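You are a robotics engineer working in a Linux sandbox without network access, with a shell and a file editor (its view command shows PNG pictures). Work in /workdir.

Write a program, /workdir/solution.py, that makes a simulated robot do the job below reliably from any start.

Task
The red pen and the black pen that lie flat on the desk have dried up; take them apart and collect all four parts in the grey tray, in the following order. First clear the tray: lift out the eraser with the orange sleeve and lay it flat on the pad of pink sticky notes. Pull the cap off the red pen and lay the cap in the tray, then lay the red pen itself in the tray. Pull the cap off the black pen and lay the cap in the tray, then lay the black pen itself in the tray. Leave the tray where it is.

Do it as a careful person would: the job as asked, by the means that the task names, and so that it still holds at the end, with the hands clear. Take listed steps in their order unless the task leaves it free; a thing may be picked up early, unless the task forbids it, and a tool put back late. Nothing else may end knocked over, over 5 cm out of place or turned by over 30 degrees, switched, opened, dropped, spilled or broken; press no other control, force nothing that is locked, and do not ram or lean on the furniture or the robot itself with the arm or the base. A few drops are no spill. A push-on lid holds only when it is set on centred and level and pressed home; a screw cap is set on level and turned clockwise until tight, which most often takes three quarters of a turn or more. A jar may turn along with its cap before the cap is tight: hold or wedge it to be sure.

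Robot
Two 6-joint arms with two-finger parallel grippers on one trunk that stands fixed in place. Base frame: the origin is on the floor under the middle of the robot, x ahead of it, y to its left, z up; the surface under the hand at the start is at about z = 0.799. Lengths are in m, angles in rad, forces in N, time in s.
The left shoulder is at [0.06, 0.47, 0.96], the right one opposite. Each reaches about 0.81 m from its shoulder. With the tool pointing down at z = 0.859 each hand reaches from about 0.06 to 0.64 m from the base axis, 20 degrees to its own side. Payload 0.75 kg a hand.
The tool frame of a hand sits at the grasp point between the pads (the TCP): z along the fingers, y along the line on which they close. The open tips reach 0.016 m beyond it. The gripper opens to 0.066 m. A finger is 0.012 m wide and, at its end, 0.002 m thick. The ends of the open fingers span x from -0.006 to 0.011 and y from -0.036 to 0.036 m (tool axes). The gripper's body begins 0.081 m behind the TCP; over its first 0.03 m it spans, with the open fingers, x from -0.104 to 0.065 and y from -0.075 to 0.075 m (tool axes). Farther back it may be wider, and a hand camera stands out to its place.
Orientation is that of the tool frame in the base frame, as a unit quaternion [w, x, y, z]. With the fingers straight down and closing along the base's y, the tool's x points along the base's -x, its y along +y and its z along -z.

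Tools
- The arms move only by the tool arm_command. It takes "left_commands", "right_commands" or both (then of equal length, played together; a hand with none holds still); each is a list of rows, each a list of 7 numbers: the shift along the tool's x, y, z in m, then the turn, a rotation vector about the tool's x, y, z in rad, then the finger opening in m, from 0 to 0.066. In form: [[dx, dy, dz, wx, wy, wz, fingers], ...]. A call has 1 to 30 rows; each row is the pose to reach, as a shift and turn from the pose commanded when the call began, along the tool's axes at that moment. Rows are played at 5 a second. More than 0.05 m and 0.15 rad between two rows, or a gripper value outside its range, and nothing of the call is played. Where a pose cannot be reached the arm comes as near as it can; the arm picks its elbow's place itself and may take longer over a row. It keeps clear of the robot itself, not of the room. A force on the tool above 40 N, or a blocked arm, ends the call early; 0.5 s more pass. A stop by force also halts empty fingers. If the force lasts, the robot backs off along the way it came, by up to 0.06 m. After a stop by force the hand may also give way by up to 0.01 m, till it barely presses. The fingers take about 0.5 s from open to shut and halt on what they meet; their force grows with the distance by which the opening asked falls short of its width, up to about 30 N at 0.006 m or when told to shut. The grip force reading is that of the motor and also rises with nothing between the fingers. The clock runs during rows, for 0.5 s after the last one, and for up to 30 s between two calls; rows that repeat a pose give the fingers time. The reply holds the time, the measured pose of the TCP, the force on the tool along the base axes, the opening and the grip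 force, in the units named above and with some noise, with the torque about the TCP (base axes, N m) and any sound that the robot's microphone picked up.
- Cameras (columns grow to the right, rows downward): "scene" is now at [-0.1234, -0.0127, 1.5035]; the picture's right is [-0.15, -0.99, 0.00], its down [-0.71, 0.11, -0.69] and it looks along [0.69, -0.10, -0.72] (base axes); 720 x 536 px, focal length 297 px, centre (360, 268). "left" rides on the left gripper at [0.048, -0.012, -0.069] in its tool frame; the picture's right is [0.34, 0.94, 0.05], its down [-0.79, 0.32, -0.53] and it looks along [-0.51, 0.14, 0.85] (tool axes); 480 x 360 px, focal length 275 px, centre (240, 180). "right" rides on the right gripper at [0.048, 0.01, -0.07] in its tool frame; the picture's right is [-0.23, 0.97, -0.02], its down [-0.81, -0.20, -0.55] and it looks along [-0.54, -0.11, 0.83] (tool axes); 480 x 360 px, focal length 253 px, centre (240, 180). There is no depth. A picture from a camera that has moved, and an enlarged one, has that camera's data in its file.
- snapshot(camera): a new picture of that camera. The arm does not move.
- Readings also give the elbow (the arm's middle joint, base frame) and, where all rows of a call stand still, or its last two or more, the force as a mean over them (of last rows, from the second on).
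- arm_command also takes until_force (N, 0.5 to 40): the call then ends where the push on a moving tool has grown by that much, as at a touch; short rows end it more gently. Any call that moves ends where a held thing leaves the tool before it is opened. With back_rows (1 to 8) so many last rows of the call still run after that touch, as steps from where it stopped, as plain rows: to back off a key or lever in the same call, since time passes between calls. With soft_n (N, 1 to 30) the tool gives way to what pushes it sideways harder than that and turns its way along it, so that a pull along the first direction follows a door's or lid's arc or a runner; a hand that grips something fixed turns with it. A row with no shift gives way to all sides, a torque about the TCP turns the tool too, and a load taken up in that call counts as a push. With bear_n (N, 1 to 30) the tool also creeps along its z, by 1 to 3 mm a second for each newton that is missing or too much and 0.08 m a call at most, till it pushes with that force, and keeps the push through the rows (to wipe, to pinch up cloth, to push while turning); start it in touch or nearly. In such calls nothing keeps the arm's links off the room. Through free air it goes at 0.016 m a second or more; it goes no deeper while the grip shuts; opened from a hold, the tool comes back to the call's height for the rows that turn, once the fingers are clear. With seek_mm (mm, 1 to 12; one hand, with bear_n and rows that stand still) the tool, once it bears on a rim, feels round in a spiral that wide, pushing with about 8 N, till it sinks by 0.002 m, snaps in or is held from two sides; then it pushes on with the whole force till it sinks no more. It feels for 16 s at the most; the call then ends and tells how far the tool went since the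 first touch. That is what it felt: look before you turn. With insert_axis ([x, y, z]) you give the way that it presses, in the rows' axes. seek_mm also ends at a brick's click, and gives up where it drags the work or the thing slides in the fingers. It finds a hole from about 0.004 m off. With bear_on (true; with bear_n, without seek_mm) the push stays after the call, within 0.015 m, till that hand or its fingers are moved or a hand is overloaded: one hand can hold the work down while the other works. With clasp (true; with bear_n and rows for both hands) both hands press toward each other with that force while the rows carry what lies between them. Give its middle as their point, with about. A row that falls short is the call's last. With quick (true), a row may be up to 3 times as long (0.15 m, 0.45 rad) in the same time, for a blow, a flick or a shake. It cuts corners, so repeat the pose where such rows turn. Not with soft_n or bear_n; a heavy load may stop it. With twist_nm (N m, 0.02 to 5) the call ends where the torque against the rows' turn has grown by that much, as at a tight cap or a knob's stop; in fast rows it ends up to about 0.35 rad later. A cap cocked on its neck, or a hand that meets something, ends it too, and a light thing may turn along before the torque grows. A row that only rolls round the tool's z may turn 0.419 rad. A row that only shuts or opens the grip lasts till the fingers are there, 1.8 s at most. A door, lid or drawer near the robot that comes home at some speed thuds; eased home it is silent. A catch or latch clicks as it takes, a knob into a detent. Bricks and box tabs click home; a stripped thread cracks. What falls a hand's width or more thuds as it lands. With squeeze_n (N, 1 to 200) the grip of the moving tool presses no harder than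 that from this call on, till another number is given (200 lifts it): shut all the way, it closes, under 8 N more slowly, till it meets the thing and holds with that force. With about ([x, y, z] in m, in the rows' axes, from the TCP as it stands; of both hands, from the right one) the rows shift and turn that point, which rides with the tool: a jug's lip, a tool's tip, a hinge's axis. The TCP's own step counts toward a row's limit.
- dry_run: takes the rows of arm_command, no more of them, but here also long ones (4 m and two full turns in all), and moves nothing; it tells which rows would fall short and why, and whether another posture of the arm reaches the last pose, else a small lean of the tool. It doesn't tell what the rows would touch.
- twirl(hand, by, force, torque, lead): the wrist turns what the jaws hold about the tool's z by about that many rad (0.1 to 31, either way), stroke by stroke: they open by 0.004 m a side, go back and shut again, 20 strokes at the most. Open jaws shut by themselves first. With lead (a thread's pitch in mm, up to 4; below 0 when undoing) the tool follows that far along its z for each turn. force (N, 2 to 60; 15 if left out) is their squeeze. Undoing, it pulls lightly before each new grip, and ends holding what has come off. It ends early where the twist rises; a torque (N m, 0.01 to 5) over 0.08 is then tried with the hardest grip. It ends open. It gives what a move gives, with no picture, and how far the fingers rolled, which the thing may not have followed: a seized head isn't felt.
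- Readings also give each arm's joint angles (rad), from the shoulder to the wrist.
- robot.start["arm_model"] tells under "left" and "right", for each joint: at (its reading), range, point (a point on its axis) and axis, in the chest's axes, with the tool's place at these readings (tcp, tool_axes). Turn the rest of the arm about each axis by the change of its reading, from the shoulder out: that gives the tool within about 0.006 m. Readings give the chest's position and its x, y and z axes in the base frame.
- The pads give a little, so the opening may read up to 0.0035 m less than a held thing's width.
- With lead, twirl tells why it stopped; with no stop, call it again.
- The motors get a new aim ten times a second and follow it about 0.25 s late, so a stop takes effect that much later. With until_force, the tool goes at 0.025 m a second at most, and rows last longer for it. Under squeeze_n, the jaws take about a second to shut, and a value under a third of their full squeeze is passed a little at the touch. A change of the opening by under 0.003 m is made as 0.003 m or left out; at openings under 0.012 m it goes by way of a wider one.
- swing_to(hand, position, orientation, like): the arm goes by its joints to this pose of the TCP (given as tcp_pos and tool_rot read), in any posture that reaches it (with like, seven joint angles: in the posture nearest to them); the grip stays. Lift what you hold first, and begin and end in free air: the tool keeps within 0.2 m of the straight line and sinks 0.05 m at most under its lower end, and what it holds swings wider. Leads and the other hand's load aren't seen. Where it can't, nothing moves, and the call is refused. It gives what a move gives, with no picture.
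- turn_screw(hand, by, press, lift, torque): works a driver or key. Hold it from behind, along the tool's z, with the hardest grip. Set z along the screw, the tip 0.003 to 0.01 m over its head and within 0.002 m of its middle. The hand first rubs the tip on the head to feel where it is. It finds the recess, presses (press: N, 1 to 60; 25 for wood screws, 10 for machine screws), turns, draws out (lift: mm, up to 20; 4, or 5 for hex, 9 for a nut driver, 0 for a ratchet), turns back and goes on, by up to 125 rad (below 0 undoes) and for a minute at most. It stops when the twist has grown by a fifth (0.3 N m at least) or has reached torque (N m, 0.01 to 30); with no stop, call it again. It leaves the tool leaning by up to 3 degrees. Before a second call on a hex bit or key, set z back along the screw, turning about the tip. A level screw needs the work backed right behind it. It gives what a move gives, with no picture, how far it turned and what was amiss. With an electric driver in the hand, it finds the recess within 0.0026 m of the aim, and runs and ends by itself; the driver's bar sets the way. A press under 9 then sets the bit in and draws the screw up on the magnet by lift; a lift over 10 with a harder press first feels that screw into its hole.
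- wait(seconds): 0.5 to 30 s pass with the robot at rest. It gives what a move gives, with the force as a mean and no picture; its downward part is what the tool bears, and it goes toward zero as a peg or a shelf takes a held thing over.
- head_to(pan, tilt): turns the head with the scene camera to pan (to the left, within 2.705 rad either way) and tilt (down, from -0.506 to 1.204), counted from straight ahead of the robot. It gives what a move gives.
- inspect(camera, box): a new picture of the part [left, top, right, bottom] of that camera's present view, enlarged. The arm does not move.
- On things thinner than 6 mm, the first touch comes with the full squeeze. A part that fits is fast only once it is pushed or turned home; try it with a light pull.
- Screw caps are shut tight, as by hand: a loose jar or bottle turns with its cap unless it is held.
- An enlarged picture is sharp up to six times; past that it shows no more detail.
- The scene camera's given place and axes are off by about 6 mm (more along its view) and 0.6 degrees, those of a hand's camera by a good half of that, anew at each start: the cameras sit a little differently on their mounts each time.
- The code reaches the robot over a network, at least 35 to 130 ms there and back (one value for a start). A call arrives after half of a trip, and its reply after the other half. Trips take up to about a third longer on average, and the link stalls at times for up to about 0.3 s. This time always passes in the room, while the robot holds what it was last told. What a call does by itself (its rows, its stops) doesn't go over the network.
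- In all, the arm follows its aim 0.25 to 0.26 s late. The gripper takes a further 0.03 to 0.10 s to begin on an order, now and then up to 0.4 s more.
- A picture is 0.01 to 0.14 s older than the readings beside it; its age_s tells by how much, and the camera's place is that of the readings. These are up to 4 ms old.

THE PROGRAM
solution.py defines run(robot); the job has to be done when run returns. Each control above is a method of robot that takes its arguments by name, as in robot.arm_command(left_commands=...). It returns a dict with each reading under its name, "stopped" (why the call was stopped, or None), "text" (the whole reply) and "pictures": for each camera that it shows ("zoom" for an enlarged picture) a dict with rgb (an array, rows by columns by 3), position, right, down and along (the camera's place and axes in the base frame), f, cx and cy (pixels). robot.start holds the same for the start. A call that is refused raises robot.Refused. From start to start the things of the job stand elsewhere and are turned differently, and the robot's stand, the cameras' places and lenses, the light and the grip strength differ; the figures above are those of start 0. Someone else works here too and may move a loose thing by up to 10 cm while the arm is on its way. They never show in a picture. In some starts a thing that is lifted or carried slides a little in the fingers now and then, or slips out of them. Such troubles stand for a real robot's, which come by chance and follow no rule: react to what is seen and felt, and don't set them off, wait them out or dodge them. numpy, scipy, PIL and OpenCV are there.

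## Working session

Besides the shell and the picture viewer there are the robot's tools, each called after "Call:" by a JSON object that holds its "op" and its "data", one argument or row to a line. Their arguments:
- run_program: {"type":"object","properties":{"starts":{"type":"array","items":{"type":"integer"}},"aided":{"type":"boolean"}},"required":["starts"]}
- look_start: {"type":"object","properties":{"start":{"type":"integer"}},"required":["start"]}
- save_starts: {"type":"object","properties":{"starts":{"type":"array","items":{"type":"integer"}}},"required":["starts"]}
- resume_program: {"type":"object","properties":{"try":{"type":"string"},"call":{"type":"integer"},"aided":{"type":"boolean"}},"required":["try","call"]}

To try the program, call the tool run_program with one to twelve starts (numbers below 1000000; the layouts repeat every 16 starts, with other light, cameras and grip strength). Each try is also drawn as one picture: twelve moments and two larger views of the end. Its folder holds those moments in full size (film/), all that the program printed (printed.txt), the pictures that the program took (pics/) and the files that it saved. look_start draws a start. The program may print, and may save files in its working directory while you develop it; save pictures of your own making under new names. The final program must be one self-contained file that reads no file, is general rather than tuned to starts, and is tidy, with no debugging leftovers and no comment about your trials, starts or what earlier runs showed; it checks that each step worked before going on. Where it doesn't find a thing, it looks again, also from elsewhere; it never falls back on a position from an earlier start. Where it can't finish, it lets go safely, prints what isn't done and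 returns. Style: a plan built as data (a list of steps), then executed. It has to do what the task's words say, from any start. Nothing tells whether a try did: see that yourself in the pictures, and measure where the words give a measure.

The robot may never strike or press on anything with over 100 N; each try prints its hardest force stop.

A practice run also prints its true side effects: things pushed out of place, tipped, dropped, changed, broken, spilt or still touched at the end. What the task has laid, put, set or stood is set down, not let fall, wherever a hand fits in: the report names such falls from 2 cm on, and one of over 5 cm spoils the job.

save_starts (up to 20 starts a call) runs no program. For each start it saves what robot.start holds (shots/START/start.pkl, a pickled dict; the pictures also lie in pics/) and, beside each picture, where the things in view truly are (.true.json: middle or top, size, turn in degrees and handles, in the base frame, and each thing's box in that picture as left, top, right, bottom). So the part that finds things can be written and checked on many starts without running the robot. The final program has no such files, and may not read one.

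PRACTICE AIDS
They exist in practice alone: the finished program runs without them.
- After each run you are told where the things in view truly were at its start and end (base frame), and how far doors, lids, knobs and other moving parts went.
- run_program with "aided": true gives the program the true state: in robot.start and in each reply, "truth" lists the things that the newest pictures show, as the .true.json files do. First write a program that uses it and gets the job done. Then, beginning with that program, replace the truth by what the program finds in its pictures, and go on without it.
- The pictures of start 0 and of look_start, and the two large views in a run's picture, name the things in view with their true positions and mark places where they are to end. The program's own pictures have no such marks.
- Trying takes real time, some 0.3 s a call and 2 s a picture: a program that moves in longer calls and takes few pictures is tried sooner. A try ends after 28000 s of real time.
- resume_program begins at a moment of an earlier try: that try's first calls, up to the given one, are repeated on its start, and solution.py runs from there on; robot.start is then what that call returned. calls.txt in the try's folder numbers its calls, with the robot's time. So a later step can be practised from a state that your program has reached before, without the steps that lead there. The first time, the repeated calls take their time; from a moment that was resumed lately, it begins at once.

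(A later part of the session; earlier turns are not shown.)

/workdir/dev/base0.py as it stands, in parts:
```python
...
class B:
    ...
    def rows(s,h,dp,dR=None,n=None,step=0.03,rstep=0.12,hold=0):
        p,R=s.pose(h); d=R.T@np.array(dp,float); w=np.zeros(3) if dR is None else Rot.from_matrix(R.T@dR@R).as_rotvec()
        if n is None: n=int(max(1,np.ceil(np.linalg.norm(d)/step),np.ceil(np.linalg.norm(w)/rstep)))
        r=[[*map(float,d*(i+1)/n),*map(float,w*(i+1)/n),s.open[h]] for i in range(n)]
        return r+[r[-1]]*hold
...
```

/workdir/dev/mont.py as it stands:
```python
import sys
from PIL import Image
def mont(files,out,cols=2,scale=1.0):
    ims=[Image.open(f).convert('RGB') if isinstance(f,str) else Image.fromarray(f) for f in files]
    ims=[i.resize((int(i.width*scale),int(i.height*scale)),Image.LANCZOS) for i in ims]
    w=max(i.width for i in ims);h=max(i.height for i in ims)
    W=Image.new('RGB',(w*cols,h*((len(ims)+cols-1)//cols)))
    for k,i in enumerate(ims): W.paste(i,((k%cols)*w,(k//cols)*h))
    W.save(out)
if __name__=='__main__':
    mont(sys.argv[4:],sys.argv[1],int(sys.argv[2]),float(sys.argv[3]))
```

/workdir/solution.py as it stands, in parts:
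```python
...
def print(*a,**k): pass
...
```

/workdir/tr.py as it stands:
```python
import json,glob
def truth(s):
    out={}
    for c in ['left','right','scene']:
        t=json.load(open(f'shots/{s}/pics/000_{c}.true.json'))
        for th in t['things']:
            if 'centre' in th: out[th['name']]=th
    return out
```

Call:
{"op": "run_program", "data": {
  "starts": [1,2,4,6,8,15],
  "aided": true
}}

```text
start 1: the program ran to its end; ended at 78 s after 76 calls; force stops 0; side effects: none; picture: runs/004_start1/film.png
truly, at the start (base frame, m): eraser middle [0.595, -0.019, 0.813], turned 19.0 degrees; pink sticky notes middle [0.422, 0.062, 0.809], turned -59.0 degrees; red pen middle [0.452, -0.08, 0.809], turned -8.0 degrees; grey stamp tray middle [0.595, -0.019, 0.815], turned 19.0 degrees; grey stamp tray top [0.595, -0.019, 0.808], turned 19.0 degrees; black pen middle [0.381, -0.084, 0.809], turned 12.0 degrees; black pen cap middle [0.392, -0.135, 0.81], turned 12.0 degrees; red pen cap middle [0.446, -0.131, 0.81], turned -8.0 degrees; stamped sheet middle [0.618, -0.332, 0.804], its own corners [[0.518, -0.228, 0.806], [0.518, -0.441, 0.804], [0.722, -0.439, 0.807], [0.717, -0.224, 0.804]], 100% lying open
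truly, at the end (base frame, m): eraser middle [0.595, -0.019, 0.813], turned 19.0 degrees; pink sticky notes middle [0.422, 0.062, 0.809], turned -59.0 degrees; red pen middle [0.452, -0.08, 0.809], turned -8.0 degrees; grey stamp tray middle [0.595, -0.019, 0.815], turned 19.0 degrees; grey stamp tray top [0.595, -0.019, 0.808], turned 19.0 degrees; black pen middle [0.381, -0.084, 0.809], turned 12.0 degrees; violet ink pad lid middle [0.553, -0.527, 0.816], turned to -0.0 degrees (shut 0.0, open 178.0); violet ink pad middle [0.553, -0.528, 0.809], turned -133.0 degrees; yellow slip middle [0.539, 0.568, 0.804], its own corners [[0.489, 0.644, 0.807], [0.485, 0.496, 0.804], [0.59, 0.493, 0.807], [0.594, 0.641, 0.804]], 100% lying open; blank white sheet middle [0.574, 0.34, 0.804], its own corners [[0.49, 0.437, 0.807], [0.51, 0.228, 0.808], [0.657, 0.242, 0.804], [0.638, 0.451, 0.804]], 100% lying open; black pen cap middle [0.392, -0.135, 0.81], turned 12.0 degrees; stamped sheet middle [0.618, -0.332, 0.804], its own corners [[0.518, -0.228, 0.806], [0.518, -0.441, 0.804], [0.722, -0.439, 0.807], [0.717, -0.224, 0.804]], 100% lying open
truly, parts that move: violet ink pad lid turns from 0 (shut) to 178 (open) degrees: -0 at the start, -0 to -0 on the way, -0 at the end; red ink pad lid turns from 0 (shut) to 178 (open) degrees: -0 at the start, -0 to -0 on the way, -0 at the end

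start 2: the program ran to its end; ended at 78 s after 76 calls; force stops 0; side effects: none; picture: runs/004_start2/film.png
truly, at the start (base frame, m): eraser middle [0.608, -0.045, 0.818], turned -19.0 degrees; pink sticky notes middle [0.434, 0.116, 0.813], turned -80.0 degrees; red pen middle [0.484, -0.108, 0.814], turned -12.0 degrees; grey stamp tray middle [0.608, -0.045, 0.819], turned -19.0 degrees; grey stamp tray top [0.608, -0.045, 0.812], turned -19.0 degrees; black pen middle [0.413, -0.099, 0.814], turned -9.0 degrees; black pen cap middle [0.405, -0.15, 0.815], turned -9.0 degrees; red pen cap middle [0.473, -0.159, 0.815], turned -12.0 degrees; stamped sheet middle [0.611, -0.363, 0.809], its own corners [[0.518, -0.254, 0.811], [0.505, -0.466, 0.809], [0.709, -0.475, 0.812], [0.717, -0.261, 0.809]], 100% lying open; blank white sheet middle [0.606, 0.31, 0.809], its own corners [[0.529, 0.413, 0.811], [0.536, 0.203, 0.812], [0.683, 0.208, 0.809], [0.676, 0.418, 0.809]], 100% lying open
truly, at the end (base frame, m): eraser middle [0.608, -0.045, 0.818], turned -19.0 degrees; pink sticky notes middle [0.434, 0.116, 0.813], turned -80.0 degrees; red pen middle [0.484, -0.108, 0.814], turned -12.0 degrees; grey stamp tray middle [0.608, -0.045, 0.819], turned -19.0 degrees; grey stamp tray top [0.608, -0.045, 0.812], turned -19.0 degrees; black pen middle [0.413, -0.099, 0.814], turned -9.0 degrees; yellow slip middle [0.585, 0.541, 0.809], its own corners [[0.539, 0.619, 0.811], [0.526, 0.471, 0.809], [0.631, 0.463, 0.812], [0.644, 0.61, 0.809]], 100% lying open; violet ink pad lid middle [0.57, -0.62, 0.82], turned to -0.0 degrees (shut 0.0, open 178.0); violet ink pad middle [0.571, -0.621, 0.813], turned -63.0 degrees; stamped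 sheet middle [0.611, -0.363, 0.809], its own corners [[0.518, -0.254, 0.811], [0.505, -0.466, 0.809], [0.709, -0.475, 0.812], [0.717, -0.261, 0.809]], 100% lying open; black pen cap middle [0.405, -0.15, 0.815], turned -9.0 degrees; blank white sheet middle [0.606, 0.31, 0.809], its own corners [[0.529, 0.413, 0.811], [0.536, 0.203, 0.812], [0.683, 0.208, 0.809], [0.676, 0.418, 0.809]], 100% lying open
truly, parts that move: violet ink pad lid turns from 0 (shut) to 178 (open) degrees: -0 at the start, -0 to -0 on the way, -0 at the end; red ink pad lid turns from 0 (shut) to 178 (open) degrees: -0 at the start, -0 to -0 on the way, -0 at the end

start 4: the program ran to its end; ended at 74 s after 76 calls; force stops 0; side effects: none; picture: runs/004_start4/film.png
truly, at the start (base frame, m): eraser middle [0.625, -0.109, 0.801], turned -5.0 degrees; pink sticky notes middle [0.478, 0.089, 0.796], turned 19.0 degrees; red pen middle [0.488, -0.166, 0.796], turned -8.0 degrees; grey stamp tray middle [0.625, -0.109, 0.802], turned -5.0 degrees; grey stamp tray top [0.625, -0.109, 0.795], turned -5.0 degrees; black pen middle [0.417, -0.162, 0.796], turned -4.0 degrees; black pen cap middle [0.414, -0.214, 0.798], turned -4.0 degrees; red pen cap middle [0.481, -0.217, 0.798], turned -8.0 degrees; stamped sheet middle [0.592, -0.441, 0.791], its own corners [[0.507, -0.325, 0.793], [0.478, -0.536, 0.791], [0.682, -0.561, 0.795], [0.705, -0.347, 0.791]], 100% lying open; blank white sheet middle [0.638, 0.231, 0.791], its own corners [[0.568, 0.339, 0.794], [0.559, 0.129, 0.795], [0.707, 0.123, 0.791], [0.716, 0.333, 0.791]], 100% lying open; violet ink pad lid middle [0.508, -0.652, 0.803], turned to -0.0 degrees (shut 0.0, open 178.0); violet ink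 pad middle [0.509, -0.653, 0.796], turned -58.0 degrees; cream stamp middle [0.609, -0.615, 0.81], turned 146.0 degrees; cream stamp cap middle [0.609, -0.615, 0.796], turned 146.0 degrees
truly, at the end (base frame, m): eraser middle [0.625, -0.109, 0.801], turned -5.0 degrees; pink sticky notes middle [0.478, 0.089, 0.796], turned 19.0 degrees; red pen middle [0.488, -0.166, 0.796], turned -8.0 degrees; grey stamp tray middle [0.625, -0.109, 0.802], turned -5.0 degrees; grey stamp tray top [0.625, -0.109, 0.795], turned -5.0 degrees; black pen middle [0.417, -0.162, 0.796], turned -4.0 degrees; violet ink pad lid middle [0.508, -0.652, 0.803], turned to -0.0 degrees (shut 0.0, open 178.0); violet ink pad middle [0.509, -0.653, 0.796], turned -58.0 degrees; black pen cap middle [0.414, -0.214, 0.798], turned -4.0 degrees; stamped sheet middle [0.592, -0.441, 0.791], its own corners [[0.507, -0.325, 0.793], [0.478, -0.536, 0.791], [0.682, -0.561, 0.795], [0.705, -0.347, 0.791]], 100% lying open; red pen cap middle [0.481, -0.217, 0.798], turned -8.0 degrees; cream stamp middle [0.609, -0.615, 0.81], turned 146.0 degrees; cream stamp cap middle [0.609, -0.615, 0.796], turned 146.0 degrees; yellow slip middle [0.634, 0.462, 0.791], its own corners [[0.594, 0.543, 0.794], [0.57, 0.397, 0.791], [0.674, 0.381, 0.795], [0.698, 0.527, 0.791]], 100% lying open
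truly, parts that move: violet ink pad lid turns from 0 (shut) to 178 (open) degrees: -0 at the start, -0 to -0 on the way, -0 at the end; red ink pad lid turns from 0 (shut) to 178 (open) degrees: -0 at the start, -0 to -0 on the way, -0 at the end

start 6: the program ran to its end; ended at 76 s after 76 calls; force stops 0; side effects: none; picture: runs/004_start6/film.png
truly, at the start (base frame, m): eraser middle [0.605, -0.111, 0.807], turned 3.0 degrees; pink sticky notes middle [0.437, 0.029, 0.802], turned -33.0 degrees; red pen middle [0.473, -0.147, 0.802], turned -17.0 degrees; grey stamp tray middle [0.605, -0.111, 0.808], turned 3.0 degrees; grey stamp tray top [0.605, -0.111, 0.801], turned 3.0 degrees; black pen middle [0.408, -0.147, 0.802], turned -11.0 degrees; black pen cap middle [0.398, -0.198, 0.803], turned -11.0 degrees; red pen cap middle [0.458, -0.197, 0.803], turned -17.0 degrees; stamped sheet middle [0.594, -0.422, 0.797], its own corners [[0.504, -0.309, 0.799], [0.484, -0.521, 0.797], [0.688, -0.538, 0.8], [0.703, -0.324, 0.797]], 100% lying open; blank white sheet middle [0.613, 0.251, 0.797], its own corners [[0.54, 0.356, 0.8], [0.539, 0.146, 0.8], [0.687, 0.146, 0.797], [0.688, 0.356, 0.797]], 100% lying open; violet ink pad lid middle [0.516, -0.65, 0.809], turned to -0.0 degrees (shut 0.0, open 178.0); violet ink pad middle [0.516, -0.651, 0.802], turned -115.0 degrees; cream stamp middle [0.621, -0.612, 0.816], turned 88.0 degrees; red ink pad lid middle [0.773, 0.219, 0.809], turned to -0.0 degrees (shut 0.0, open 178.0); red ink pad middle [0.772, 0.218, 0.802], turned -111.0 degrees
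truly, at the end (base frame, m): eraser middle [0.605, -0.111, 0.807], turned 3.0 degrees; pink sticky notes middle [0.437, 0.029, 0.802], turned -33.0 degrees; red pen middle [0.473, -0.147, 0.802], turned -17.0 degrees; grey stamp tray middle [0.605, -0.111, 0.808], turned 3.0 degrees; grey stamp tray top [0.605, -0.111, 0.801], turned 3.0 degrees; black pen middle [0.408, -0.147, 0.802], turned -11.0 degrees; violet ink pad lid middle [0.516, -0.65, 0.809], turned to -0.0 degrees (shut 0.0, open 178.0); violet ink pad middle [0.516, -0.651, 0.802], turned -115.0 degrees; black pen cap middle [0.398, -0.198, 0.803], turned -11.0 degrees; yellow slip middle [0.601, 0.482, 0.797], its own corners [[0.558, 0.562, 0.8], [0.54, 0.415, 0.797], [0.644, 0.402, 0.8], [0.662, 0.549, 0.797]], 100% lying open; stamped sheet middle [0.594, -0.422, 0.797], its own corners [[0.504, -0.309, 0.799], [0.484, -0.521, 0.797], [0.688, -0.538, 0.8], [0.703, -0.324, 0.797]], 100% lying open; red pen cap middle [0.458, -0.197, 0.803], turned -17.0 degrees; cream stamp middle [0.621, -0.612, 0.816], turned 88.0 degrees; cream stamp cap middle [0.621, -0.612, 0.802], turned 88.0 degrees
truly, parts that move: violet ink pad lid turns from 0 (shut) to 178 (open) degrees: -0 at the start, -0 to -0 on the way, -0 at the end; red ink pad lid turns from 0 (shut) to 178 (open) degrees: -0 at the start, -0 to -0 on the way, -0 at the end

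start 8: the program ran to its end; ended at 71 s after 76 calls; force stops 0; side effects: none; picture: runs/004_start8/film.png
truly, at the start (base frame, m): eraser middle [0.639, 0.077, 0.819], turned -8.0 degrees; pink sticky notes middle [0.401, 0.309, 0.814], turned -117.0 degrees; red pen middle [0.477, 0.008, 0.815], turned 5.0 degrees; grey stamp tray middle [0.639, 0.077, 0.82], turned -8.0 degrees; grey stamp tray top [0.639, 0.077, 0.813], turned -8.0 degrees; black pen middle [0.419, 0.04, 0.815], turned -14.0 degrees; black pen cap middle [0.407, -0.011, 0.816], turned -14.0 degrees; red pen cap middle [0.482, -0.044, 0.816], turned 5.0 degrees; blank white sheet middle [0.653, 0.421, 0.81], its own corners [[0.586, 0.53, 0.812], [0.573, 0.321, 0.813], [0.72, 0.311, 0.81], [0.733, 0.521, 0.81]], 100% lying open; stamped sheet middle [0.593, -0.25, 0.81], its own corners [[0.51, -0.132, 0.812], [0.477, -0.342, 0.81], [0.68, -0.371, 0.813], [0.708, -0.158, 0.81]], 100% lying open; yellow slip middle [0.655, 0.652, 0.81], its own corners [[0.617, 0.734, 0.812], [0.589, 0.589, 0.81], [0.692, 0.57, 0.813], [0.72, 0.715, 0.81]], 100% lying open; red ink pad lid middle [0.797, 0.372, 0.821], turned to -0.0 degrees (shut 0.0, open 178.0); red ink pad middle [0.797, 0.371, 0.814], turned -113.0 degrees; violet ink pad lid middle [0.49, -0.444, 0.821], turned to -0.0 degrees (shut 0.0, open 178.0); violet ink pad middle [0.49, -0.445, 0.814], turned -118.0 degrees
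truly, at the end (base frame, m): eraser middle [0.639, 0.077, 0.819], turned -8.0 degrees; pink sticky notes middle [0.401, 0.309, 0.814], turned -117.0 degrees; red pen middle [0.477, 0.008, 0.815], turned 5.0 degrees; grey stamp tray middle [0.639, 0.077, 0.82], turned -8.0 degrees; grey stamp tray top [0.639, 0.077, 0.813], turned -8.0 degrees; black pen middle [0.419, 0.04, 0.815], turned -14.0 degrees; violet ink pad lid middle [0.49, -0.444, 0.821], turned to -0.0 degrees (shut 0.0, open 178.0); violet ink pad middle [0.49, -0.445, 0.814], turned -118.0 degrees; cream stamp middle [0.578, -0.448, 0.828], turned 77.0 degrees; teal stamp middle [0.591, -0.519, 0.828], turned 42.0 degrees; cream stamp cap middle [0.578, -0.448, 0.815], turned 77.0 degrees; teal stamp cap middle [0.591, -0.519, 0.815], turned 42.0 degrees
truly, parts that move: red ink pad lid turns from 0 (shut) to 178 (open) degrees: -0 at the start, -0 to -0 on the way, -0 at the end; violet ink pad lid turns from 0 (shut) to 178 (open) degrees: -0 at the start, -0 to -0 on the way, -0 at the end

start 15: the program ran to its end; ended at 77 s after 76 calls; force stops 0; side effects: none; picture: runs/004_start15/film.png
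truly, at the start (base frame, m): eraser middle [0.661, -0.108, 0.815], turned -10.0 degrees; pink sticky notes middle [0.388, 0.113, 0.81], turned -68.0 degrees; red pen middle [0.525, -0.179, 0.81], turned -4.0 degrees; grey stamp tray middle [0.661, -0.108, 0.816], turned -10.0 degrees; grey stamp tray top [0.661, -0.108, 0.809], turned -10.0 degrees; black pen middle [0.456, -0.212, 0.81], turned 9.0 degrees; black pen cap middle [0.465, -0.264, 0.812], turned 9.0 degrees; red pen cap middle [0.522, -0.231, 0.812], turned -4.0 degrees; blank white sheet middle [0.598, 0.236, 0.805], its own corners [[0.507, 0.328, 0.808], [0.542, 0.121, 0.809], [0.688, 0.145, 0.805], [0.653, 0.352, 0.805]], 100% lying open; stamped sheet middle [0.693, -0.43, 0.805], its own corners [[0.585, -0.334, 0.807], [0.601, -0.546, 0.805], [0.805, -0.528, 0.809], [0.784, -0.315, 0.805]], 100% lying open
truly, at the end (base frame, m): eraser middle [0.661, -0.108, 0.815], turned -10.0 degrees; pink sticky notes middle [0.388, 0.113, 0.81], turned -68.0 degrees; red pen middle [0.525, -0.179, 0.81], turned -4.0 degrees; grey stamp tray middle [0.661, -0.108, 0.816], turned -10.0 degrees; grey stamp tray top [0.661, -0.108, 0.809], turned -10.0 degrees; black pen middle [0.456, -0.212, 0.81], turned 9.0 degrees; yellow slip middle [0.546, 0.462, 0.805], its own corners [[0.49, 0.533, 0.808], [0.497, 0.386, 0.805], [0.602, 0.391, 0.809], [0.595, 0.538, 0.805]], 100% lying open; black pen cap middle [0.465, -0.264, 0.812], turned 9.0 degrees; red pen cap middle [0.522, -0.231, 0.812], turned -4.0 degrees
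truly, parts that move: red ink pad lid turns from 0 (shut) to 178 (open) degrees: -0 at the start, -0 to -0 on the way, -0 at the end
```

```bash
cd /workdir; ls runs
```

```text
002_start0
003_start3
004_start1
004_start15
004_start2
004_start4
004_start6
004_start8
```

```bash
cd /workdir; cat > dev/reg.py <<'E'
import numpy as np, cv2, pickle, time
from scipy.spatial.transform import Rotation as Rot
from scipy.optimize import least_squares
np.set_printoptions(precision=1, suppress=True, linewidth=200)
def mat(q): return Rot.from_quat([q[1],q[2],q[3],q[0]]).as_matrix()
class View:
    def __init__(s,p):
        s.rgb=np.asarray(p['rgb']); s.p=np.array(p['position'],float)
        u,_,v=np.linalg.svd(np.column_stack([p['right'],p['down'],p['along']])); s.R=u@v
        s.f=p['f']; s.c=np.array([p['cx'],p['cy']])-0.5
    def project(s,P):
        d=(np.asarray(P)-s.p)@s.R
        return s.c+s.f*d[...,:2]/np.maximum(d[...,2:],1e-4)
    def rays(s,uv):
        uv=(np.asarray(uv,float)-s.c)/s.f
        return np.concatenate([uv,np.ones_like(uv[...,:1])],-1)@s.R.T
    def ground(s,uv,z):
        r=s.rays(uv); return s.p+r*(z-s.p[2])/r[...,2:]
def grid(x0,y0,nx,ny,z,res=0.001):
    X,Y=np.meshgrid(x0+np.arange(nx)*res,y0+np.arange(ny)*res,indexing='ij'); return np.stack([X,Y,np.full_like(X,z)],-1)
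def warp(v,img,G):
    uv=v.project(G).astype(np.float32).clip(-9999,9999); return cv2.remap(img,uv[...,0],uv[...,1],cv2.INTER_LINEAR)
def blur(a,s): return cv2.GaussianBlur(a,(0,0),s)
def woodmask(rgb,dark=0.0):
    a=blur(rgb.astype(np.float32),1.2)+1
    r,g,b=a[...,0],a[...,1],a[...,2]
    m=(b<0.6*g)&(g>0.5*r)&(g<1.1*r)
    m=cv2.morphologyEx(m.astype(np.uint8),cv2.MORPH_CLOSE,np.ones((5,5),np.uint8))
    m=cv2.morphologyEx(m,cv2.MORPH_OPEN,np.ones((9,9),np.uint8))
    return cv2.erode(m,np.ones((7,7),np.uint8)).astype(np.float32)
def lum(rgb): a=rgb.astype(np.float32); return np.log(a[...,0]+a[...,1]+20)
def band(L,m,s):
    f=lambda a,k: blur(a*m,k)/(blur(m,k)+1e-4)
    d=f(L,s)-f(L,3*s)
    return d/np.sqrt(f(d*d,6*s)+0.008**2)*m
from scipy.ndimage import map_coordinates
class Map:
    def __init__(s,v,z):
        s.z=z; s.o=np.array([0.1,-0.7]); s.G=grid(*s.o,950,1400,z)
        s.rgb=warp(v,v.rgb,s.G)
        s.m=(warp(v,woodmask(v.rgb),s.G)>0.99).astype(np.float32); L=warp(v,lum(v.rgb),s.G)
        s.B={k:band(L,s.m,k) for k in (5,2.5,1.3)}
def register(M,v,pivot,dbg=None):
    L=blur(lum(v.rgb),1.0); m=woodmask(v.rgb)
    p0,R0=v.p.copy(),v.R.copy()
    def pose(x):
        Q=Rot.from_rotvec(x[:3]).as_matrix(); return pivot+Q@(p0-pivot)+x[3:],Q@R0
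    x=np.zeros(6)
    rng=np.random.default_rng(0)
    for it,k in enumerate((5,5,2.5,1.3)):
        v.p,v.R=pose(x)
        D=M.G-v.p; dist=np.linalg.norm(D,axis=-1); h=v.p[2]-M.z
        foot=dist**2/h/v.f
        mm=((warp(v,m,M.G)>0.99)&(foot<0.0016*max(k,2))).astype(np.float32)
        if it>0: mm*=M.m
        ii,jj=np.nonzero(mm)
        if len(ii)<500: return x,0,0
        sl=np.s_[ii.min():ii.max()+1,jj.min():jj.max()+1]
        A=band(warp(v,L,M.G[sl]),mm[sl],k)
        w=1/foot[ii,jj]
        pick=rng.choice(len(ii),min(len(ii),1500 if it==0 else 6000),replace=False,p=w/w.sum())
        a=A[ii[pick]-ii.min(),jj[pick]-jj.min()]; rays=D[ii[pick],jj[pick]]@v.R
        def look(x,order=1):
            p,R=pose(x); r=rays@R.T; P=p[:2]+r[:,:2]*(M.z-p[2])/np.minimum(r[:,2:],-1e-4)
            return map_coordinates(M.B[k],((P-M.o)/0.001).T,order=order)
        def ncc(x): b=look(x); return a@b/np.sqrt((a@a)*(b@b)+1e-6)
        def fit(x): return least_squares(lambda x:look(x)-a,x,x_scale=[.01]*3+[.002]*3,loss='soft_l1',f_scale=0.7,max_nfev=25,jac=lambda x:np.stack([(look(x+e)-look(x-e))/2/e.sum() for e in np.diag([.002]*3+[.0004]*3)],1)).x
        if it==0:
            g=np.radians(np.arange(-10,10.1,2)); C=[np.array([i,j,l,0,0,0]) for i in g for j in g for l in g]
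            sc=np.array([ncc(c) for c in C]); c=[fit(C[i]) for i in np.argsort(-sc)[:5]]; x=max(c,key=ncc)
        else: x=fit(x)
    v.p,v.R=pose(x)
    if dbg: cv2.imwrite(dbg,np.hstack([A,M.B[k][sl]*mm[sl]]).clip(-3,3)*42+128)
    return x,ncc(x),len(ii)
if __name__=='__main__':
  import sys
  for s in sys.argv[1:]:
    Lg=pickle.load(open(f'runs/004_start{s}/log.pkl','rb'))
    Z=[o for n,k,o in Lg if n=='inspect']
    T={t['name']:t for t in Z[0]['truth'] if 'centre' in t}; z=T['red pen']['foot_top_z'][0]+0.0003
    M=Map(View(Z[0]['pictures']['zoom']),z)
    print('start',s)
    for i,(n,k,o) in enumerate(Lg):
        if 'left_tcp_pos' in o: last=o
        if n=='snapshot' and k['camera']!='scene':
            h=k['camera']; v=View(o['pictures'][h]); t=time.time()
            x,c,n=register(M,v,np.array(last[h+'_tcp_pos']),f'/tmp/reg_{s}_{i}.png')
            print(i,h,np.array(last[h+'_tcp_pos'])*100,'rot',np.degrees(x[:3]),'tool',np.degrees(mat(last[h+'_tool_rot']).T@x[:3]),'pos',x[3:]*1000,'ncc %.2f'%c,n,'%.1fs'%(time.time()-t))
E
python3 dev/reg.py 1 2 2>&1 | grep -v WARN; python3 -c "
import pickle
L=pickle.load(open('runs/004_start1/log.pkl','rb'))
print(L[4][2].keys(),L[5][2].keys())"
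```

```text
start 1
9 left [40.  24.9 98.1] rot [-0.6 -1.  -2.2] tool [-0.1 -1.2  2.2] pos [ 6.3 -2.6  1.8] ncc 0.84 98347 1.0s
12 left [45.1  5.  91.9] rot [-0.7 -0.9 -2.2] tool [ 0.1 -1.1  2.2] pos [ 6.6 -3.4  0.8] ncc 0.74 64403 1.0s
15 left [39.9  5.  88.1] rot [-0.2 -1.6 -1.7] tool [-0.4 -0.2  2.3] pos [11.3 -2.2 -0.2] ncc 0.81 39779 0.8s
18 left [40.1  5.  84.9] rot [-0.1 -1.6 -1.6] tool [-0.4 -0.1  2.2] pos [11.6 -1.5 -0.2] ncc 0.73 25388 0.9s
22 left [40.  -4.9 85.5] rot [-0.1 -1.6 -1.7] tool [-0.3 -0.5  2.3] pos [ 9.9 -2.  -0.3] ncc 0.62 37271 0.9s
25 left [48.   4.8 86.3] rot [-0.4 -1.5 -1.5] tool [-0.4 -0.   2.1] pos [12.4 -2.6 -0.2] ncc 0.62 26979 0.9s
28 left [58.1  2.1 89.5] rot [-0.1 -1.9 -1.6] tool [-0.4 -0.7  2.3] pos [10.2 -1.9  0.1] ncc 0.82 29156 0.8s
31 left [58.1  2.  89.9] rot [ 0.4 -1.7 -2. ] tool [ 0.1 -1.1  2.4] pos [ 7.7 -3.2  0.2] ncc 0.80 33145 0.7s
34 left [58.1  2.  90.1] rot [ 0.8 -1.3 -2.1] tool [ 0.4 -1.   2.4] pos [ 5.8 -5.  -0.1] ncc 0.80 35910 0.8s
37 left [49.9  5.  90.1] rot [ 0.6 -1.3 -2.3] tool [ 0.7 -1.1  2.5] pos [ 4.5 -4.2 -0.1] ncc 0.81 35205 0.8s
40 left [40.  20.1 88.3] rot [ 0.6 -1.9 -1.7] tool [-0.2 -1.   2.4] pos [ 7.2 -1.5  0.5] ncc 0.79 35395 0.8s
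44 right [ 40.2 -24.8  98. ] rot [ 2.3  1.6 -2.7] tool [-2.8 -0.   2.7] pos [ 5.1 -9.4  5.7] ncc 0.89 96073 1.0s
47 right [45.1 -4.8 91.8] rot [ 2.1  2.2 -1.8] tool [-3.   0.6  1.8] pos [  7.1 -11.3   6.5] ncc 0.79 68897 0.8s
50 right [40.  -5.  87.9] rot [ 2.4  2.7 -3.1] tool [-0.5 -2.4  4.1] pos [ 14.8 -12.2   6.9] ncc 0.76 37597 0.9s
53 right [40.1 -5.1 85. ] rot [ 2.2  2.8 -3.1] tool [-0.5 -2.2  4.1] pos [ 15.5 -12.    6.8] ncc 0.67 31533 0.8s
57 right [40.1  5.  85.9] rot [ 2.2  3.  -3. ] tool [-1.2 -1.3  4.4] pos [ 13.  -12.8   5.9] ncc 0.76 28723 0.9s
60 right [48.  -4.9 86. ] rot [-5.4 -5.1 -4.5] tool [5.6 6.5 1.6] pos [ 8.8  1.3 -2.9] ncc 0.30 24952 0.9s
63 right [58.1 -1.9 89.8] rot [ 3.   2.5 -2. ] tool [-1.3 -1.9  3.7] pos [ 12.4 -15.4   6.2] ncc 0.85 34946 0.8s
66 right [58.  -2.  89.9] rot [ 2.8  2.6 -2.5] tool [-1.4  0.2  4.3] pos [ 10.6 -15.1   3.2] ncc 0.83 35889 0.8s
69 right [57.9 -2.  90. ] rot [ 2.8  2.2 -2.3] tool [-1.2  1.3  3.9] pos [  8.6 -14.6  -0.2] ncc 0.83 36178 0.8s
72 right [50.  -5.  90.2] rot [ 2.5  2.2 -3.2] tool [-0.4  1.4  4.4] pos [  8.8 -15.3  -0.6] ncc 0.82 34839 0.7s
75 right [ 40.  -20.1  88.4] rot [ 2.6  1.7 -3.8] tool [ 0.  -0.4  4.9] pos [  9.7 -16.1   1.7] ncc 0.80 40341 0.8s
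start 2
9 left [40.1 24.7 98. ] rot [ 2.4 -2.3 -0.8] tool [-3.3 -0.5  0.8] pos [11.8  4.6 -3. ] ncc 0.86 77376 1.0s
12 left [45.1  4.8 91.5] rot [ 1.7 -2.7 -0.1] tool [-2.9 -1.3  0.1] pos [12.6  4.2 -3.8] ncc 0.78 47546 0.9s
15 left [40.  5. 88.] rot [ 1.9 -2.  -1.4] tool [-0.9  1.9  2.3] pos [ 6.6 -0.5 -5.5] ncc 0.74 41586 0.9s
18 left [40.1  5.  85.1] rot [15.   7.4 14. ] tool [ -1.8  15.1 -15.6] pos [-2.  -7.6  6.7] ncc 0.10 32310 0.9s
22 left [40.  -5.  85.7] rot [ 1.9 -2.2 -1.1] tool [-1.6  1.2  2.4] pos [ 8.8 -1.  -2.9] ncc 0.58 32643 0.9s
25 left [48.   5.  86.1] rot [ 2.8 -1.9 -0.7] tool [-0.5  3.2  1.3] pos [ 6.9 -1.1 -5.8] ncc 0.66 31314 0.8s
28 left [58.1  1.9 89.7] rot [ 2.3 -2.2 -0.2] tool [-2.1  1.3  1.9] pos [ 9.6  0.8 -3.7] ncc 0.76 19676 0.8s
31 left [58.   2.  90.1] rot [ 1.8 -2.6 -0.9] tool [-1.8 -0.8  2.7] pos [10.2  1.3 -0.6] ncc 0.76 22911 0.8s
34 left [58.1  1.9 90.2] rot [ 1.8 -2.9 -0.9] tool [-1.5 -2.2  2.3] pos [11.4  2.5  0.9] ncc 0.78 29093 0.8s
37 left [49.9  5.  90. ] rot [ 1.7 -2.8 -1.6] tool [-0.9 -2.2  2.8] pos [10.5  0.2  0. ] ncc 0.78 27667 0.8s
40 left [40.1 20.  88.7] rot [ 1.4 -2.1 -2.2] tool [-0.5 -0.7  3.3] pos [ 7.9 -0.8 -1.2] ncc 0.69 25027 0.8s
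44 right [ 40.2 -24.9  98.1] rot [ 1.   0.4 -1.6] tool [-1.1 -0.2  1.6] pos [ 7.7  3.9 -3.7] ncc 0.83 85161 1.0s
47 right [45.1 -4.9 91.6] rot [ 0.7  0.7 -1.2] tool [-1.   0.2  1.2] pos [ 7.9  2.4 -3.5] ncc 0.64 69250 1.0s
50 right [40.  -5.  87.9] rot [ 0.5  1.1 -1.7] tool [ 0.  -0.5  2. ] pos [11.8  4.1 -2.3] ncc 0.76 40461 0.9s
53 right [39.9 -5.2 84.6] rot [ 0.3  1.  -2. ] tool [ 0.2 -0.3  2.2] pos [11.8  4.  -2.3] ncc 0.51 33523 0.9s
57 right [40.1  5.1 86. ] rot [ 0.4  1.3 -1.8] tool [-0.1 -0.1  2.3] pos [10.8  2.7 -3.2] ncc 0.69 31000 0.9s
60 right [48. -5. 86.] rot [ 0.4  1.1 -1.4] tool [ 0.  -0.7  1.7] pos [11.3  5.1 -1.3] ncc 0.67 34936 0.9s
63 right [58.3 -1.9 90.1] rot [ 1.3  0.9 -1.2] tool [-0.3 -0.9  1.8] pos [10.4  5.2 -2.1] ncc 0.82 31785 0.8s
66 right [57.9 -2.1 90. ] rot [ 1.6  0.7 -1.2] tool [-0.6 -0.5  2. ] pos [10.9  3.3 -4.2] ncc 0.80 30677 0.9s
69 right [58.1 -2.  90.1] rot [ 1.5  0.7 -1.1] tool [-0.6  0.3  1.9] pos [10.5  4.  -5.5] ncc 0.77 27773 0.8s
72 right [49.9 -5.  90.1] rot [ 1.4  0.9 -1.3] tool [-0.4  0.4  2.1] pos [10.2  1.7 -5.3] ncc 0.78 28994 0.9s
75 right [ 40.1 -20.1  88.2] rot [ 1.   0.6 -2. ] tool [ 0.4 -0.2  2.3] pos [12.   2.2 -3.6] ncc 0.75 36372 0.8s
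dict_keys(['stopped', 'text', 'taken', 'truth', 'pictures']) dict_keys(['stopped', 'text', '2.28 times; it has an f, cx and cy of its own', 'truth', 'pictures'])
```

```bash
cd /workdir; cat > dev/tip.py <<'E'
import sys; sys.path.insert(0,'dev')
from reg import *
from mont import mont
ims=[]
for s in (1,2,4):
    Lg=pickle.load(open(f'runs/004_start{s}/log.pkl','rb'))
    for i,(n,k,o) in enumerate(Lg):
        if 'left_tcp_pos' in o: last=o
        if i in (9,44):
            h=k['camera']; v=View(o['pictures'][h]); R=mat(last[h+'_tool_rot']); p=np.array(last[h+'_tcp_pos'])
            G=grid(-0.03,-0.06,300,720,0.016,1/6000)
            im=warp(v,v.rgb,G@R.T+p); im=(255*(im/255.)**0.6).astype(np.uint8)
            im[::60,::3]=255; im[::3,::60]=255
            ims.append(im)
mont(ims,'/tmp/a.png',2)
E
python3 dev/tip.py
```

```text
(no output)
```

View /tmp/a.png

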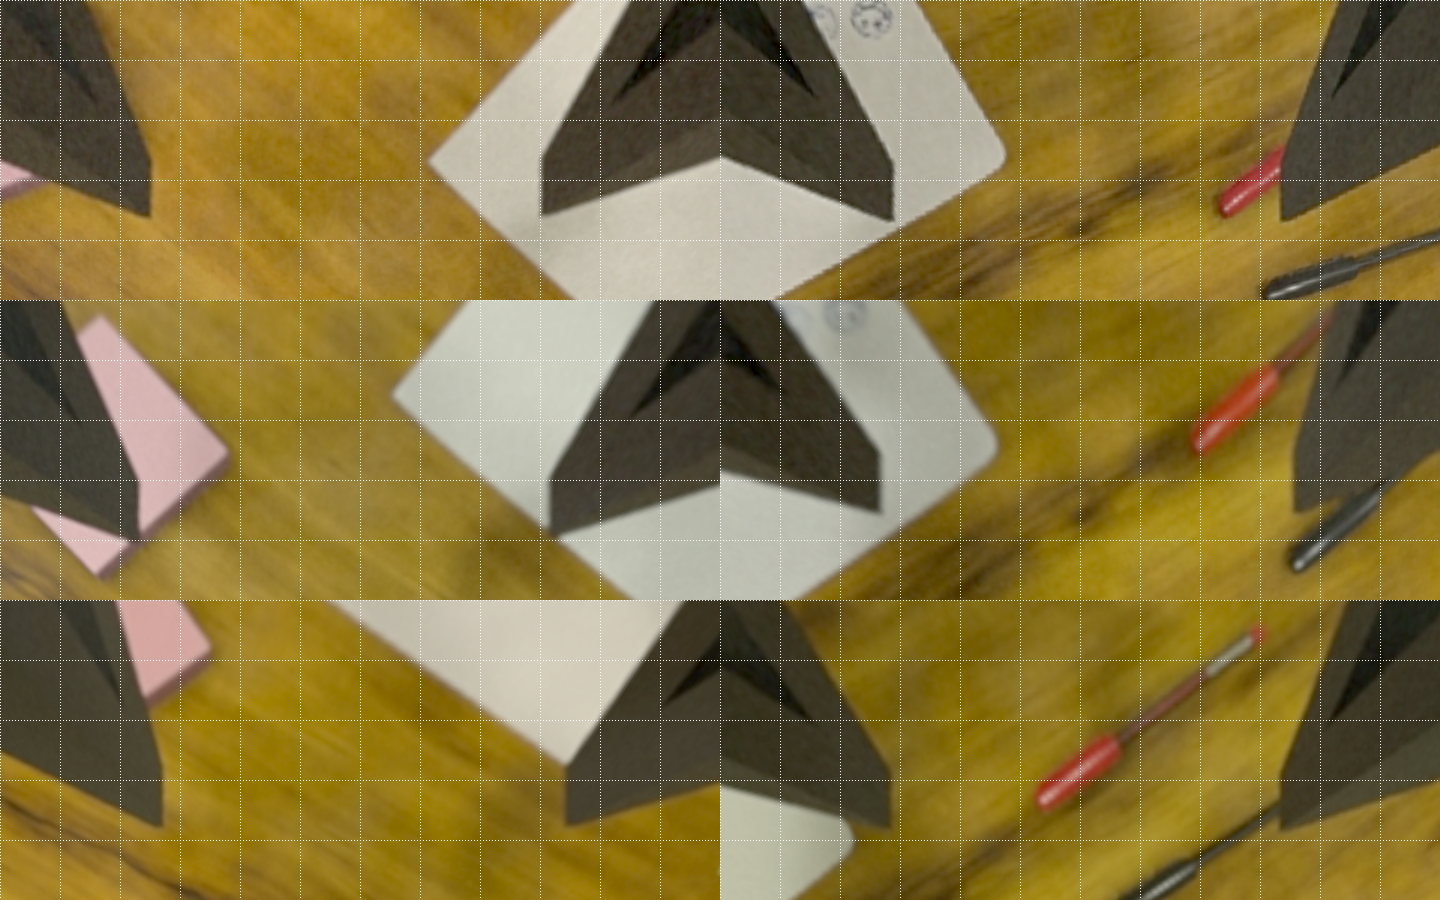

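```bash
cd /workdir; cat > dev/fric.py <<'E'
import sys; sys.path.insert(0,'dev')
from reg import *
J=[0,1,3,4,5,6]
class Kin:
    def __init__(s,m):
        s.q0=np.array(m['at'])[J]; s.pt=np.array(m['point'])[J]+[0,0,.96]; s.ax=np.array(m['axis'])[J]; s.p=np.array(m['tcp'])+[0,0,.96]; s.R=np.array(m['tool_axes']).T
    def fk(s,q):
        Q=np.eye(3);t=np.zeros(3);A=[];P=[]
        for a,p,d in zip(s.ax,s.pt,q-s.q0):
            A.append(Q@a);P.append(Q@p+t); E=Rot.from_rotvec(a*d).as_matrix(); t=t+Q@(p-E@p); Q=Q@E
        p=Q@s.p+t; A=np.array(A)
        return p,Q@s.R,np.vstack([np.cross(A,p-np.array(P)).T,A.T])
for st in sys.argv[1:]:
  Lg=pickle.load(open(f'runs/{st}/log.pkl','rb'))
  for h in ('left','right'):
    K=Kin(Lg[0][2]['arm_model'][h]); o=Lg[0][2]; pc=np.array(o[h+'_tcp_pos']); Rc=np.diag([-1.,1,-1]); qp=np.array(o[h+'_joint angles'])[J]
    E=[];D=[];Ge=[]
    for n,k,o in Lg:
        if n=='arm_command' and h+'_commands' in k:
            r=np.array(k[h+'_commands'][-1]); pc=pc+Rc@r[:3]; Rc=Rc@Rot.from_rotvec(r[3:6]).as_matrix()
            q=np.array(o[h+'_joint angles'])[J]; p,R,Jc=K.fk(q)
            pm,Rm=np.array(o[h+'_tcp_pos']),mat(o[h+'_tool_rot'])
            e=np.linalg.solve(Jc,np.r_[pc-pm,Rot.from_matrix(Rc@Rm.T).as_rotvec()])
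            if 'reach' in o['text'] or o['stopped']: break
            if len(sys.argv)==2 and h=='left': print(h,'dq',(q-qp)*1000,'e',e*1000,(pc-pm)*1000,'fk',(p-pm)*1000)
            E.append(e*1000);D.append((q-qp)*1000);qp=q
    E=np.array(E);D=np.array(D)
    print(st,h,len(E),'half',np.array([(np.median(E[D[:,j]>3,j])-np.median(E[D[:,j]<-3,j]))/2 for j in range(6)]),'mid',np.array([(np.median(E[D[:,j]>3,j])+np.median(E[D[:,j]<-3,j]))/2 for j in range(6)]))
E
python3 dev/fric.py 004_start1; python3 dev/fric.py 004_start2 004_start4 004_start6 004_start8 004_start15 2>/dev/null
```

```text
left dq [-1246.  -812.   878.    10.   -68. -1249.] e [  9.7  -4.7   6.1  -2.9 -16.5  13.5] [ 1.9 -0.6 -1.1] fk [0.1 0.3 0. ]
left dq [ 784.  833. -576.  -26. -267.  199.] e [ 3.1 12.4 -7.3 -3.  -8.9 -5.7] [ 3.  -2.7 -2.9] fk [-0.2  0.  -0.3]
left dq [  0.   8. -10.  14.   3. -21.] e [  0.7   7.7   2.5  -4.  -17.8  -0.6] [ 2.8 -1.2 -3.9] fk [ 0.1 -0.5  0.5]
left dq [  241.   739. -1030.    -2.   292.   242.] e [ 3.2  7.2 -9.3 -3.9 -5.4  8.3] [ 0.8 -2.5 -1.4] fk [-0.1  0.1 -0.1]
left dq [  3.   8. -19.   0.  14.  14.] e [  2.8  -7.   14.1  -1.4 -18.2   4.7] [ 0.  -2.  -0.2] fk [0.1 0.4 0.3]
left dq [  -82.  -389.  1026.   663.  -927. -1482.] e [ -0.9 -35.   10.5  14.4 -16.3 -18.5] [ 2.9 -2.1 16.7] fk [-0.1 -0.   0.5]
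left dq [ -5. -38.  14.  14.  -2. -22.] e [ -1.2 -32.1   6.5   9.7 -15.8 -10. ] [ 3.5 -1.7 16.1] fk [-0.2  0.3 -0.7]
left dq [  0.  15.  12.  48. -50. -60.] e [ -1.3  10.9   7.1  11.9 -18.9 -15.2] [ 1.5  0.7 -6.8] fk [-0.3  0.1 -0.1]
left dq [  0.  41.  11.   8. -20.  -8.] e [ -2.4  13.6  -3.4   7.4  -1.5 -11. ] [ 0.8  0.3 -5.6] fk [-0.   0.1 -0.4]
left dq [ 187.  157. -323. -351.  -50.  719.] e [  2.2  10.4 -12.9  -5.8  -5.3  -0.2] [ 1.7 -2.9 -1.3] fk [-1.  -0.1 -0.8]
left dq [  3.   3.  -9. -24.  -2.  15.] e [  1.2   4.8 -14.7   4.7  -5.2  -7.8] [ 2.1 -4.3  3.2] fk [ 0.3  0.5 -0.1]
left dq [-312.   93. -199.  278.  470. -836.] e [ -1.5  12.2 -16.    5.7  -0.8  -7.4] [ 2.9 -1.9 -1.3] fk [-0.4 -0.2 -0.7]
left dq [-4.  1. -2.  3.  1. -7.] e [ -3.1  13.9 -10.    3.   -3.1  -3.9] [ 2.8 -0.  -4.6] fk [0.5 0.1 0.5]
left dq [  -3.  157. -384. -183. -138.  697.] e [  3.9  11.5 -20.6  -9.   -9.8   6.8] [ 3.1 -3.2  0.7] fk [-0.  -0.4  0.8]
left dq [  7.   4.  -7. -14. -10.  12.] e [  4.1   5.4 -22.2  -5.7  -3.7   1.2] [ 2.3 -3.8  5.2] fk [-0.6 -0.6  0.1]
left dq [ 103.  -61.  175. -449. -218.  761.] e [  4.5 -46.6  10.5 -17.5 -16.6  15.4] [ 2.7 -3.5 29.7] fk [-0.2  0.  -0.4]
left dq [  1. -42.  16. -15. -11.  19.] e [  3.3 -53.5  20.7  -7.7 -19.9   4.1] [ 0.7 -2.3 30.6] fk [ 0.2  0.2 -0.3]
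left dq [  86.    5.  -96. -386.  154.  639.] e [  2.3   9.4 -16.5  -8.9  -0.3   7. ] [ 1.7 -2.3  1. ] fk [-0.1 -0.2 -0.3]
left dq [  0.  68. -51.   3.  30.  -2.] e [  0.7   3.5  -3.5  -3.  -12.5   0.5] [ 1.3 -2.3  0.4] fk [-0.3 -0.2 -0.1]
left dq [  70. -283.  602. -179. -224.  278.] e [  2.6 -42.5  14.1  -7.6 -16.6   5.9] [ 0.  -3.5 22. ] fk [-0.5 -0.7  0.4]
left dq [  3. -52.  21.   5.  -7.  -4.] e [  1.5 -37.4   9.2 -11.2 -15.4   9.2] [ 0.9 -2.7 20.9] fk [-0.4 -0.2  0.3]
left dq [ -216.  -483.   873.   935.  -558. -1338.] e [ -4.7 -19.4   7.4  73.  -19.3 -67.6] [2.8 0.3 8.6] fk [-0.   0.2 -0.5]
left dq [ -6.  -2.   9. -15.  -4.  34.] e [  0.5 -10.2   3.3 -18.7 -22.   14.7] [ 3.1 -0.4  5.8] fk [-0.   0.5 -0.5]
left dq [-811. -590. -180. -315. 1445.  203.] e [  2.6 -12.3   5.8  -9.2 -16.5   5.4] [0.8 1.4 0.9] fk [-0.   0.  -0.1]
004_start1 left 24 half [ 1.8 22.2  9.3  6.7  3.7  7.1] mid [  0.9 -12.8  -1.8  -1.  -12.7  -1.6]
004_start1 right 24 half [ 3.2 21.   7.6  9.7  0.1  9.3] mid [  0.6 -12.6   5.4   8.2 -15.4  -5.4]
004_start2 left 24 half [ 2.4 19.8  7.8 10.1  6.8  8.7] mid [ -0.  -12.7   9.7   6.  -17.   -5.7]
004_start2 right 24 half [ 3.7 21.5 10.9  9.   0.7  9.7] mid [  0.1 -14.    7.4   1.8 -14.8  -2. ]
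004_start4 left 24 half [ 2.3 17.5  8.3  9.1  1.9 12.1] mid [  0.7 -10.2  14.6   4.1 -19.7  -5.6]
004_start4 right 24 half [ 3.8 19.6  7.7  8.2  3.6  9.7] mid [ -0.4 -16.2   6.7   8.9 -11.3  -8.2]
004_start6 left 24 half [ 4.4 15.3  6.3 11.9  1.8 11.5] mid [ -1.3 -14.2  15.3   7.5 -20.7 -11.3]
004_start6 right 24 half [ 3.4 20.9  9.5  6.8  3.7  9.7] mid [  0.2 -18.2   6.    7.8 -10.3  -2.9]
004_start8 left 24 half [ 4.1 22.  10.2  9.7  2.4 10.5] mid [ -0.2 -18.1   4.   12.5 -12.3  -8.1]
004_start8 right 24 half [ 3.6 21.9  8.6 10.3  2.2  7.8] mid [  0.2 -13.4  10.7   4.4 -20.2  -7.4]
004_start15 left 24 half [ 2.7 22.8 11.4 11.4  3.5 10.8] mid [  0.8 -11.2  10.4  -0.4 -19.3  -3.1]
004_start15 right 24 half [ 3.8 19.8  7.4 10.8  6.6 10.8] mid [ -0.9 -17.    6.3   9.6 -11.8  -6.6]
```

Call:
{"op": "save_starts", "data": {
  "starts": [20,21,22,23,24,25,26,27,28,29,30,31,32,33,34,35,36,37,38,39]
}}

```text
shots/20: start.pkl, pics/000_scene.true.json, pics/000_right.true.json, pics/000_left.true.json
shots/21: start.pkl, pics/000_scene.true.json, pics/000_right.true.json, pics/000_left.true.json
shots/22: start.pkl, pics/000_scene.true.json, pics/000_right.true.json, pics/000_left.true.json
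shots/23: start.pkl, pics/000_scene.true.json, pics/000_right.true.json, pics/000_left.true.json
shots/24: start.pkl, pics/000_scene.true.json, pics/000_right.true.json, pics/000_left.true.json
shots/25: start.pkl, pics/000_scene.true.json, pics/000_right.true.json, pics/000_left.true.json
shots/26: start.pkl, pics/000_scene.true.json, pics/000_right.true.json, pics/000_left.true.json
shots/27: start.pkl, pics/000_scene.true.json, pics/000_right.true.json, pics/000_left.true.json
shots/28: start.pkl, pics/000_scene.true.json, pics/000_right.true.json, pics/000_left.true.json
shots/29: start.pkl, pics/000_scene.true.json, pics/000_right.true.json, pics/000_left.true.json
shots/30: start.pkl, pics/000_scene.true.json, pics/000_right.true.json, pics/000_left.true.json
shots/31: start.pkl, pics/000_scene.true.json, pics/000_right.true.json, pics/000_left.true.json
shots/32: start.pkl, pics/000_scene.true.json, pics/000_right.true.json, pics/000_left.true.json
shots/33: start.pkl, pics/000_scene.true.json, pics/000_right.true.json, pics/000_left.true.json
shots/34: start.pkl, pics/000_scene.true.json, pics/000_right.true.json, pics/000_left.true.json
shots/35: start.pkl, pics/000_scene.true.json, pics/000_right.true.json, pics/000_left.true.json
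shots/36: start.pkl, pics/000_scene.true.json, pics/000_right.true.json, pics/000_left.true.json
shots/37: start.pkl, pics/000_scene.true.json, pics/000_right.true.json, pics/000_left.true.json
shots/38: start.pkl, pics/000_scene.true.json, pics/000_right.true.json, pics/000_left.true.json
shots/39: start.pkl, pics/000_scene.true.json, pics/000_right.true.json, pics/000_left.true.json
```

Call:
{"op": "save_starts", "data": {
  "starts": [40,41,42,43,44,45,46,47,48,49,50,51,52,53,54,55,56,57,58,59]
}}

```text
shots/40: start.pkl, pics/000_scene.true.json, pics/000_right.true.json, pics/000_left.true.json
shots/41: start.pkl, pics/000_scene.true.json, pics/000_right.true.json, pics/000_left.true.json
shots/42: start.pkl, pics/000_scene.true.json, pics/000_right.true.json, pics/000_left.true.json
shots/43: start.pkl, pics/000_scene.true.json, pics/000_right.true.json, pics/000_left.true.json
shots/44: start.pkl, pics/000_scene.true.json, pics/000_right.true.json, pics/000_left.true.json
shots/45: start.pkl, pics/000_scene.true.json, pics/000_right.true.json, pics/000_left.true.json
shots/46: start.pkl, pics/000_scene.true.json, pics/000_right.true.json, pics/000_left.true.json
shots/47: start.pkl, pics/000_scene.true.json, pics/000_right.true.json, pics/000_left.true.json
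shots/48: start.pkl, pics/000_scene.true.json, pics/000_right.true.json, pics/000_left.true.json
shots/49: start.pkl, pics/000_scene.true.json, pics/000_right.true.json, pics/000_left.true.json
shots/50: start.pkl, pics/000_scene.true.json, pics/000_right.true.json, pics/000_left.true.json
shots/51: start.pkl, pics/000_scene.true.json, pics/000_right.true.json, pics/000_left.true.json
shots/52: start.pkl, pics/000_scene.true.json, pics/000_right.true.json, pics/000_left.true.json
shots/53: start.pkl, pics/000_scene.true.json, pics/000_right.true.json, pics/000_left.true.json
shots/54: start.pkl, pics/000_scene.true.json, pics/000_right.true.json, pics/000_left.true.json
shots/55: start.pkl, pics/000_scene.true.json, pics/000_right.true.json, pics/000_left.true.json
shots/56: start.pkl, pics/000_scene.true.json, pics/000_right.true.json, pics/000_left.true.json
shots/57: start.pkl, pics/000_scene.true.json, pics/000_right.true.json, pics/000_left.true.json
shots/58: start.pkl, pics/000_scene.true.json, pics/000_right.true.json, pics/000_left.true.json
shots/59: start.pkl, pics/000_scene.true.json, pics/000_right.true.json, pics/000_left.true.json
```

```bash
cd /workdir; cat > dev/col.py <<'E'
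import sys,json; sys.path.insert(0,'dev'); sys.path.insert(0,'.')
from reg import *
from mont import mont
from tr import truth
ims=[];rows={}
for s in range(60):
    d=pickle.load(open(f'shots/{s}/start.pkl','rb')); v=View(d['pictures']['scene']); T=truth(s)
    y=T['grey stamp tray']['centre'][1]
    G=grid(0.25,y-0.33,170,240,0.805,0.003); im=warp(v,v.rgb,G); ims.append(im[::-1,::-1].copy())
    rows.setdefault('wood',[]).append(np.median(im.reshape(-1,3),0))
    for th in json.load(open(f'shots/{s}/pics/000_scene.true.json'))['things']:
        if 'box' in th and th['name'] in('pink sticky notes','grey stamp tray'):
            l,t,r,b=th['box']; a=v.rgb[t+3:b-3,l+4:r-4].reshape(-1,3).astype(float)
            if len(a)<50: continue
            a=a[a[:,2]>0.7*np.percentile(a[:,2],90)]; rows.setdefault(th['name'],[]).append(np.median(a,0))
for k,a in rows.items():
    a=np.array(a); np.set_printoptions(precision=2)
    print(k,'r',np.percentile(a[:,0],[0,5,50,95,100]),'g/r',np.percentile(a[:,1]/a[:,0],[0,5,50,95,100]),'b/g',np.percentile(a[:,2]/a[:,1],[0,5,50,95,100]))
mont(ims[12:],'/tmp/a.png',6)
E
python3 dev/col.py
```

```text
wood r [ 66.   70.9  92.  116.2 124. ] g/r [0.61 0.63 0.71 0.79 0.81] b/g [0.05 0.09 0.21 0.3  0.34]
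pink sticky notes r [108.5  119.85 161.5  203.35 223.  ] g/r [0.62 0.67 0.73 0.8  0.82] b/g [0.79 0.83 0.95 1.05 1.08]
grey stamp tray r [ 84.   94.9 125.  155.1 174. ] g/r [0.91 0.95 1.02 1.11 1.14] b/g [0.76 0.78 0.86 0.93 0.95]
```

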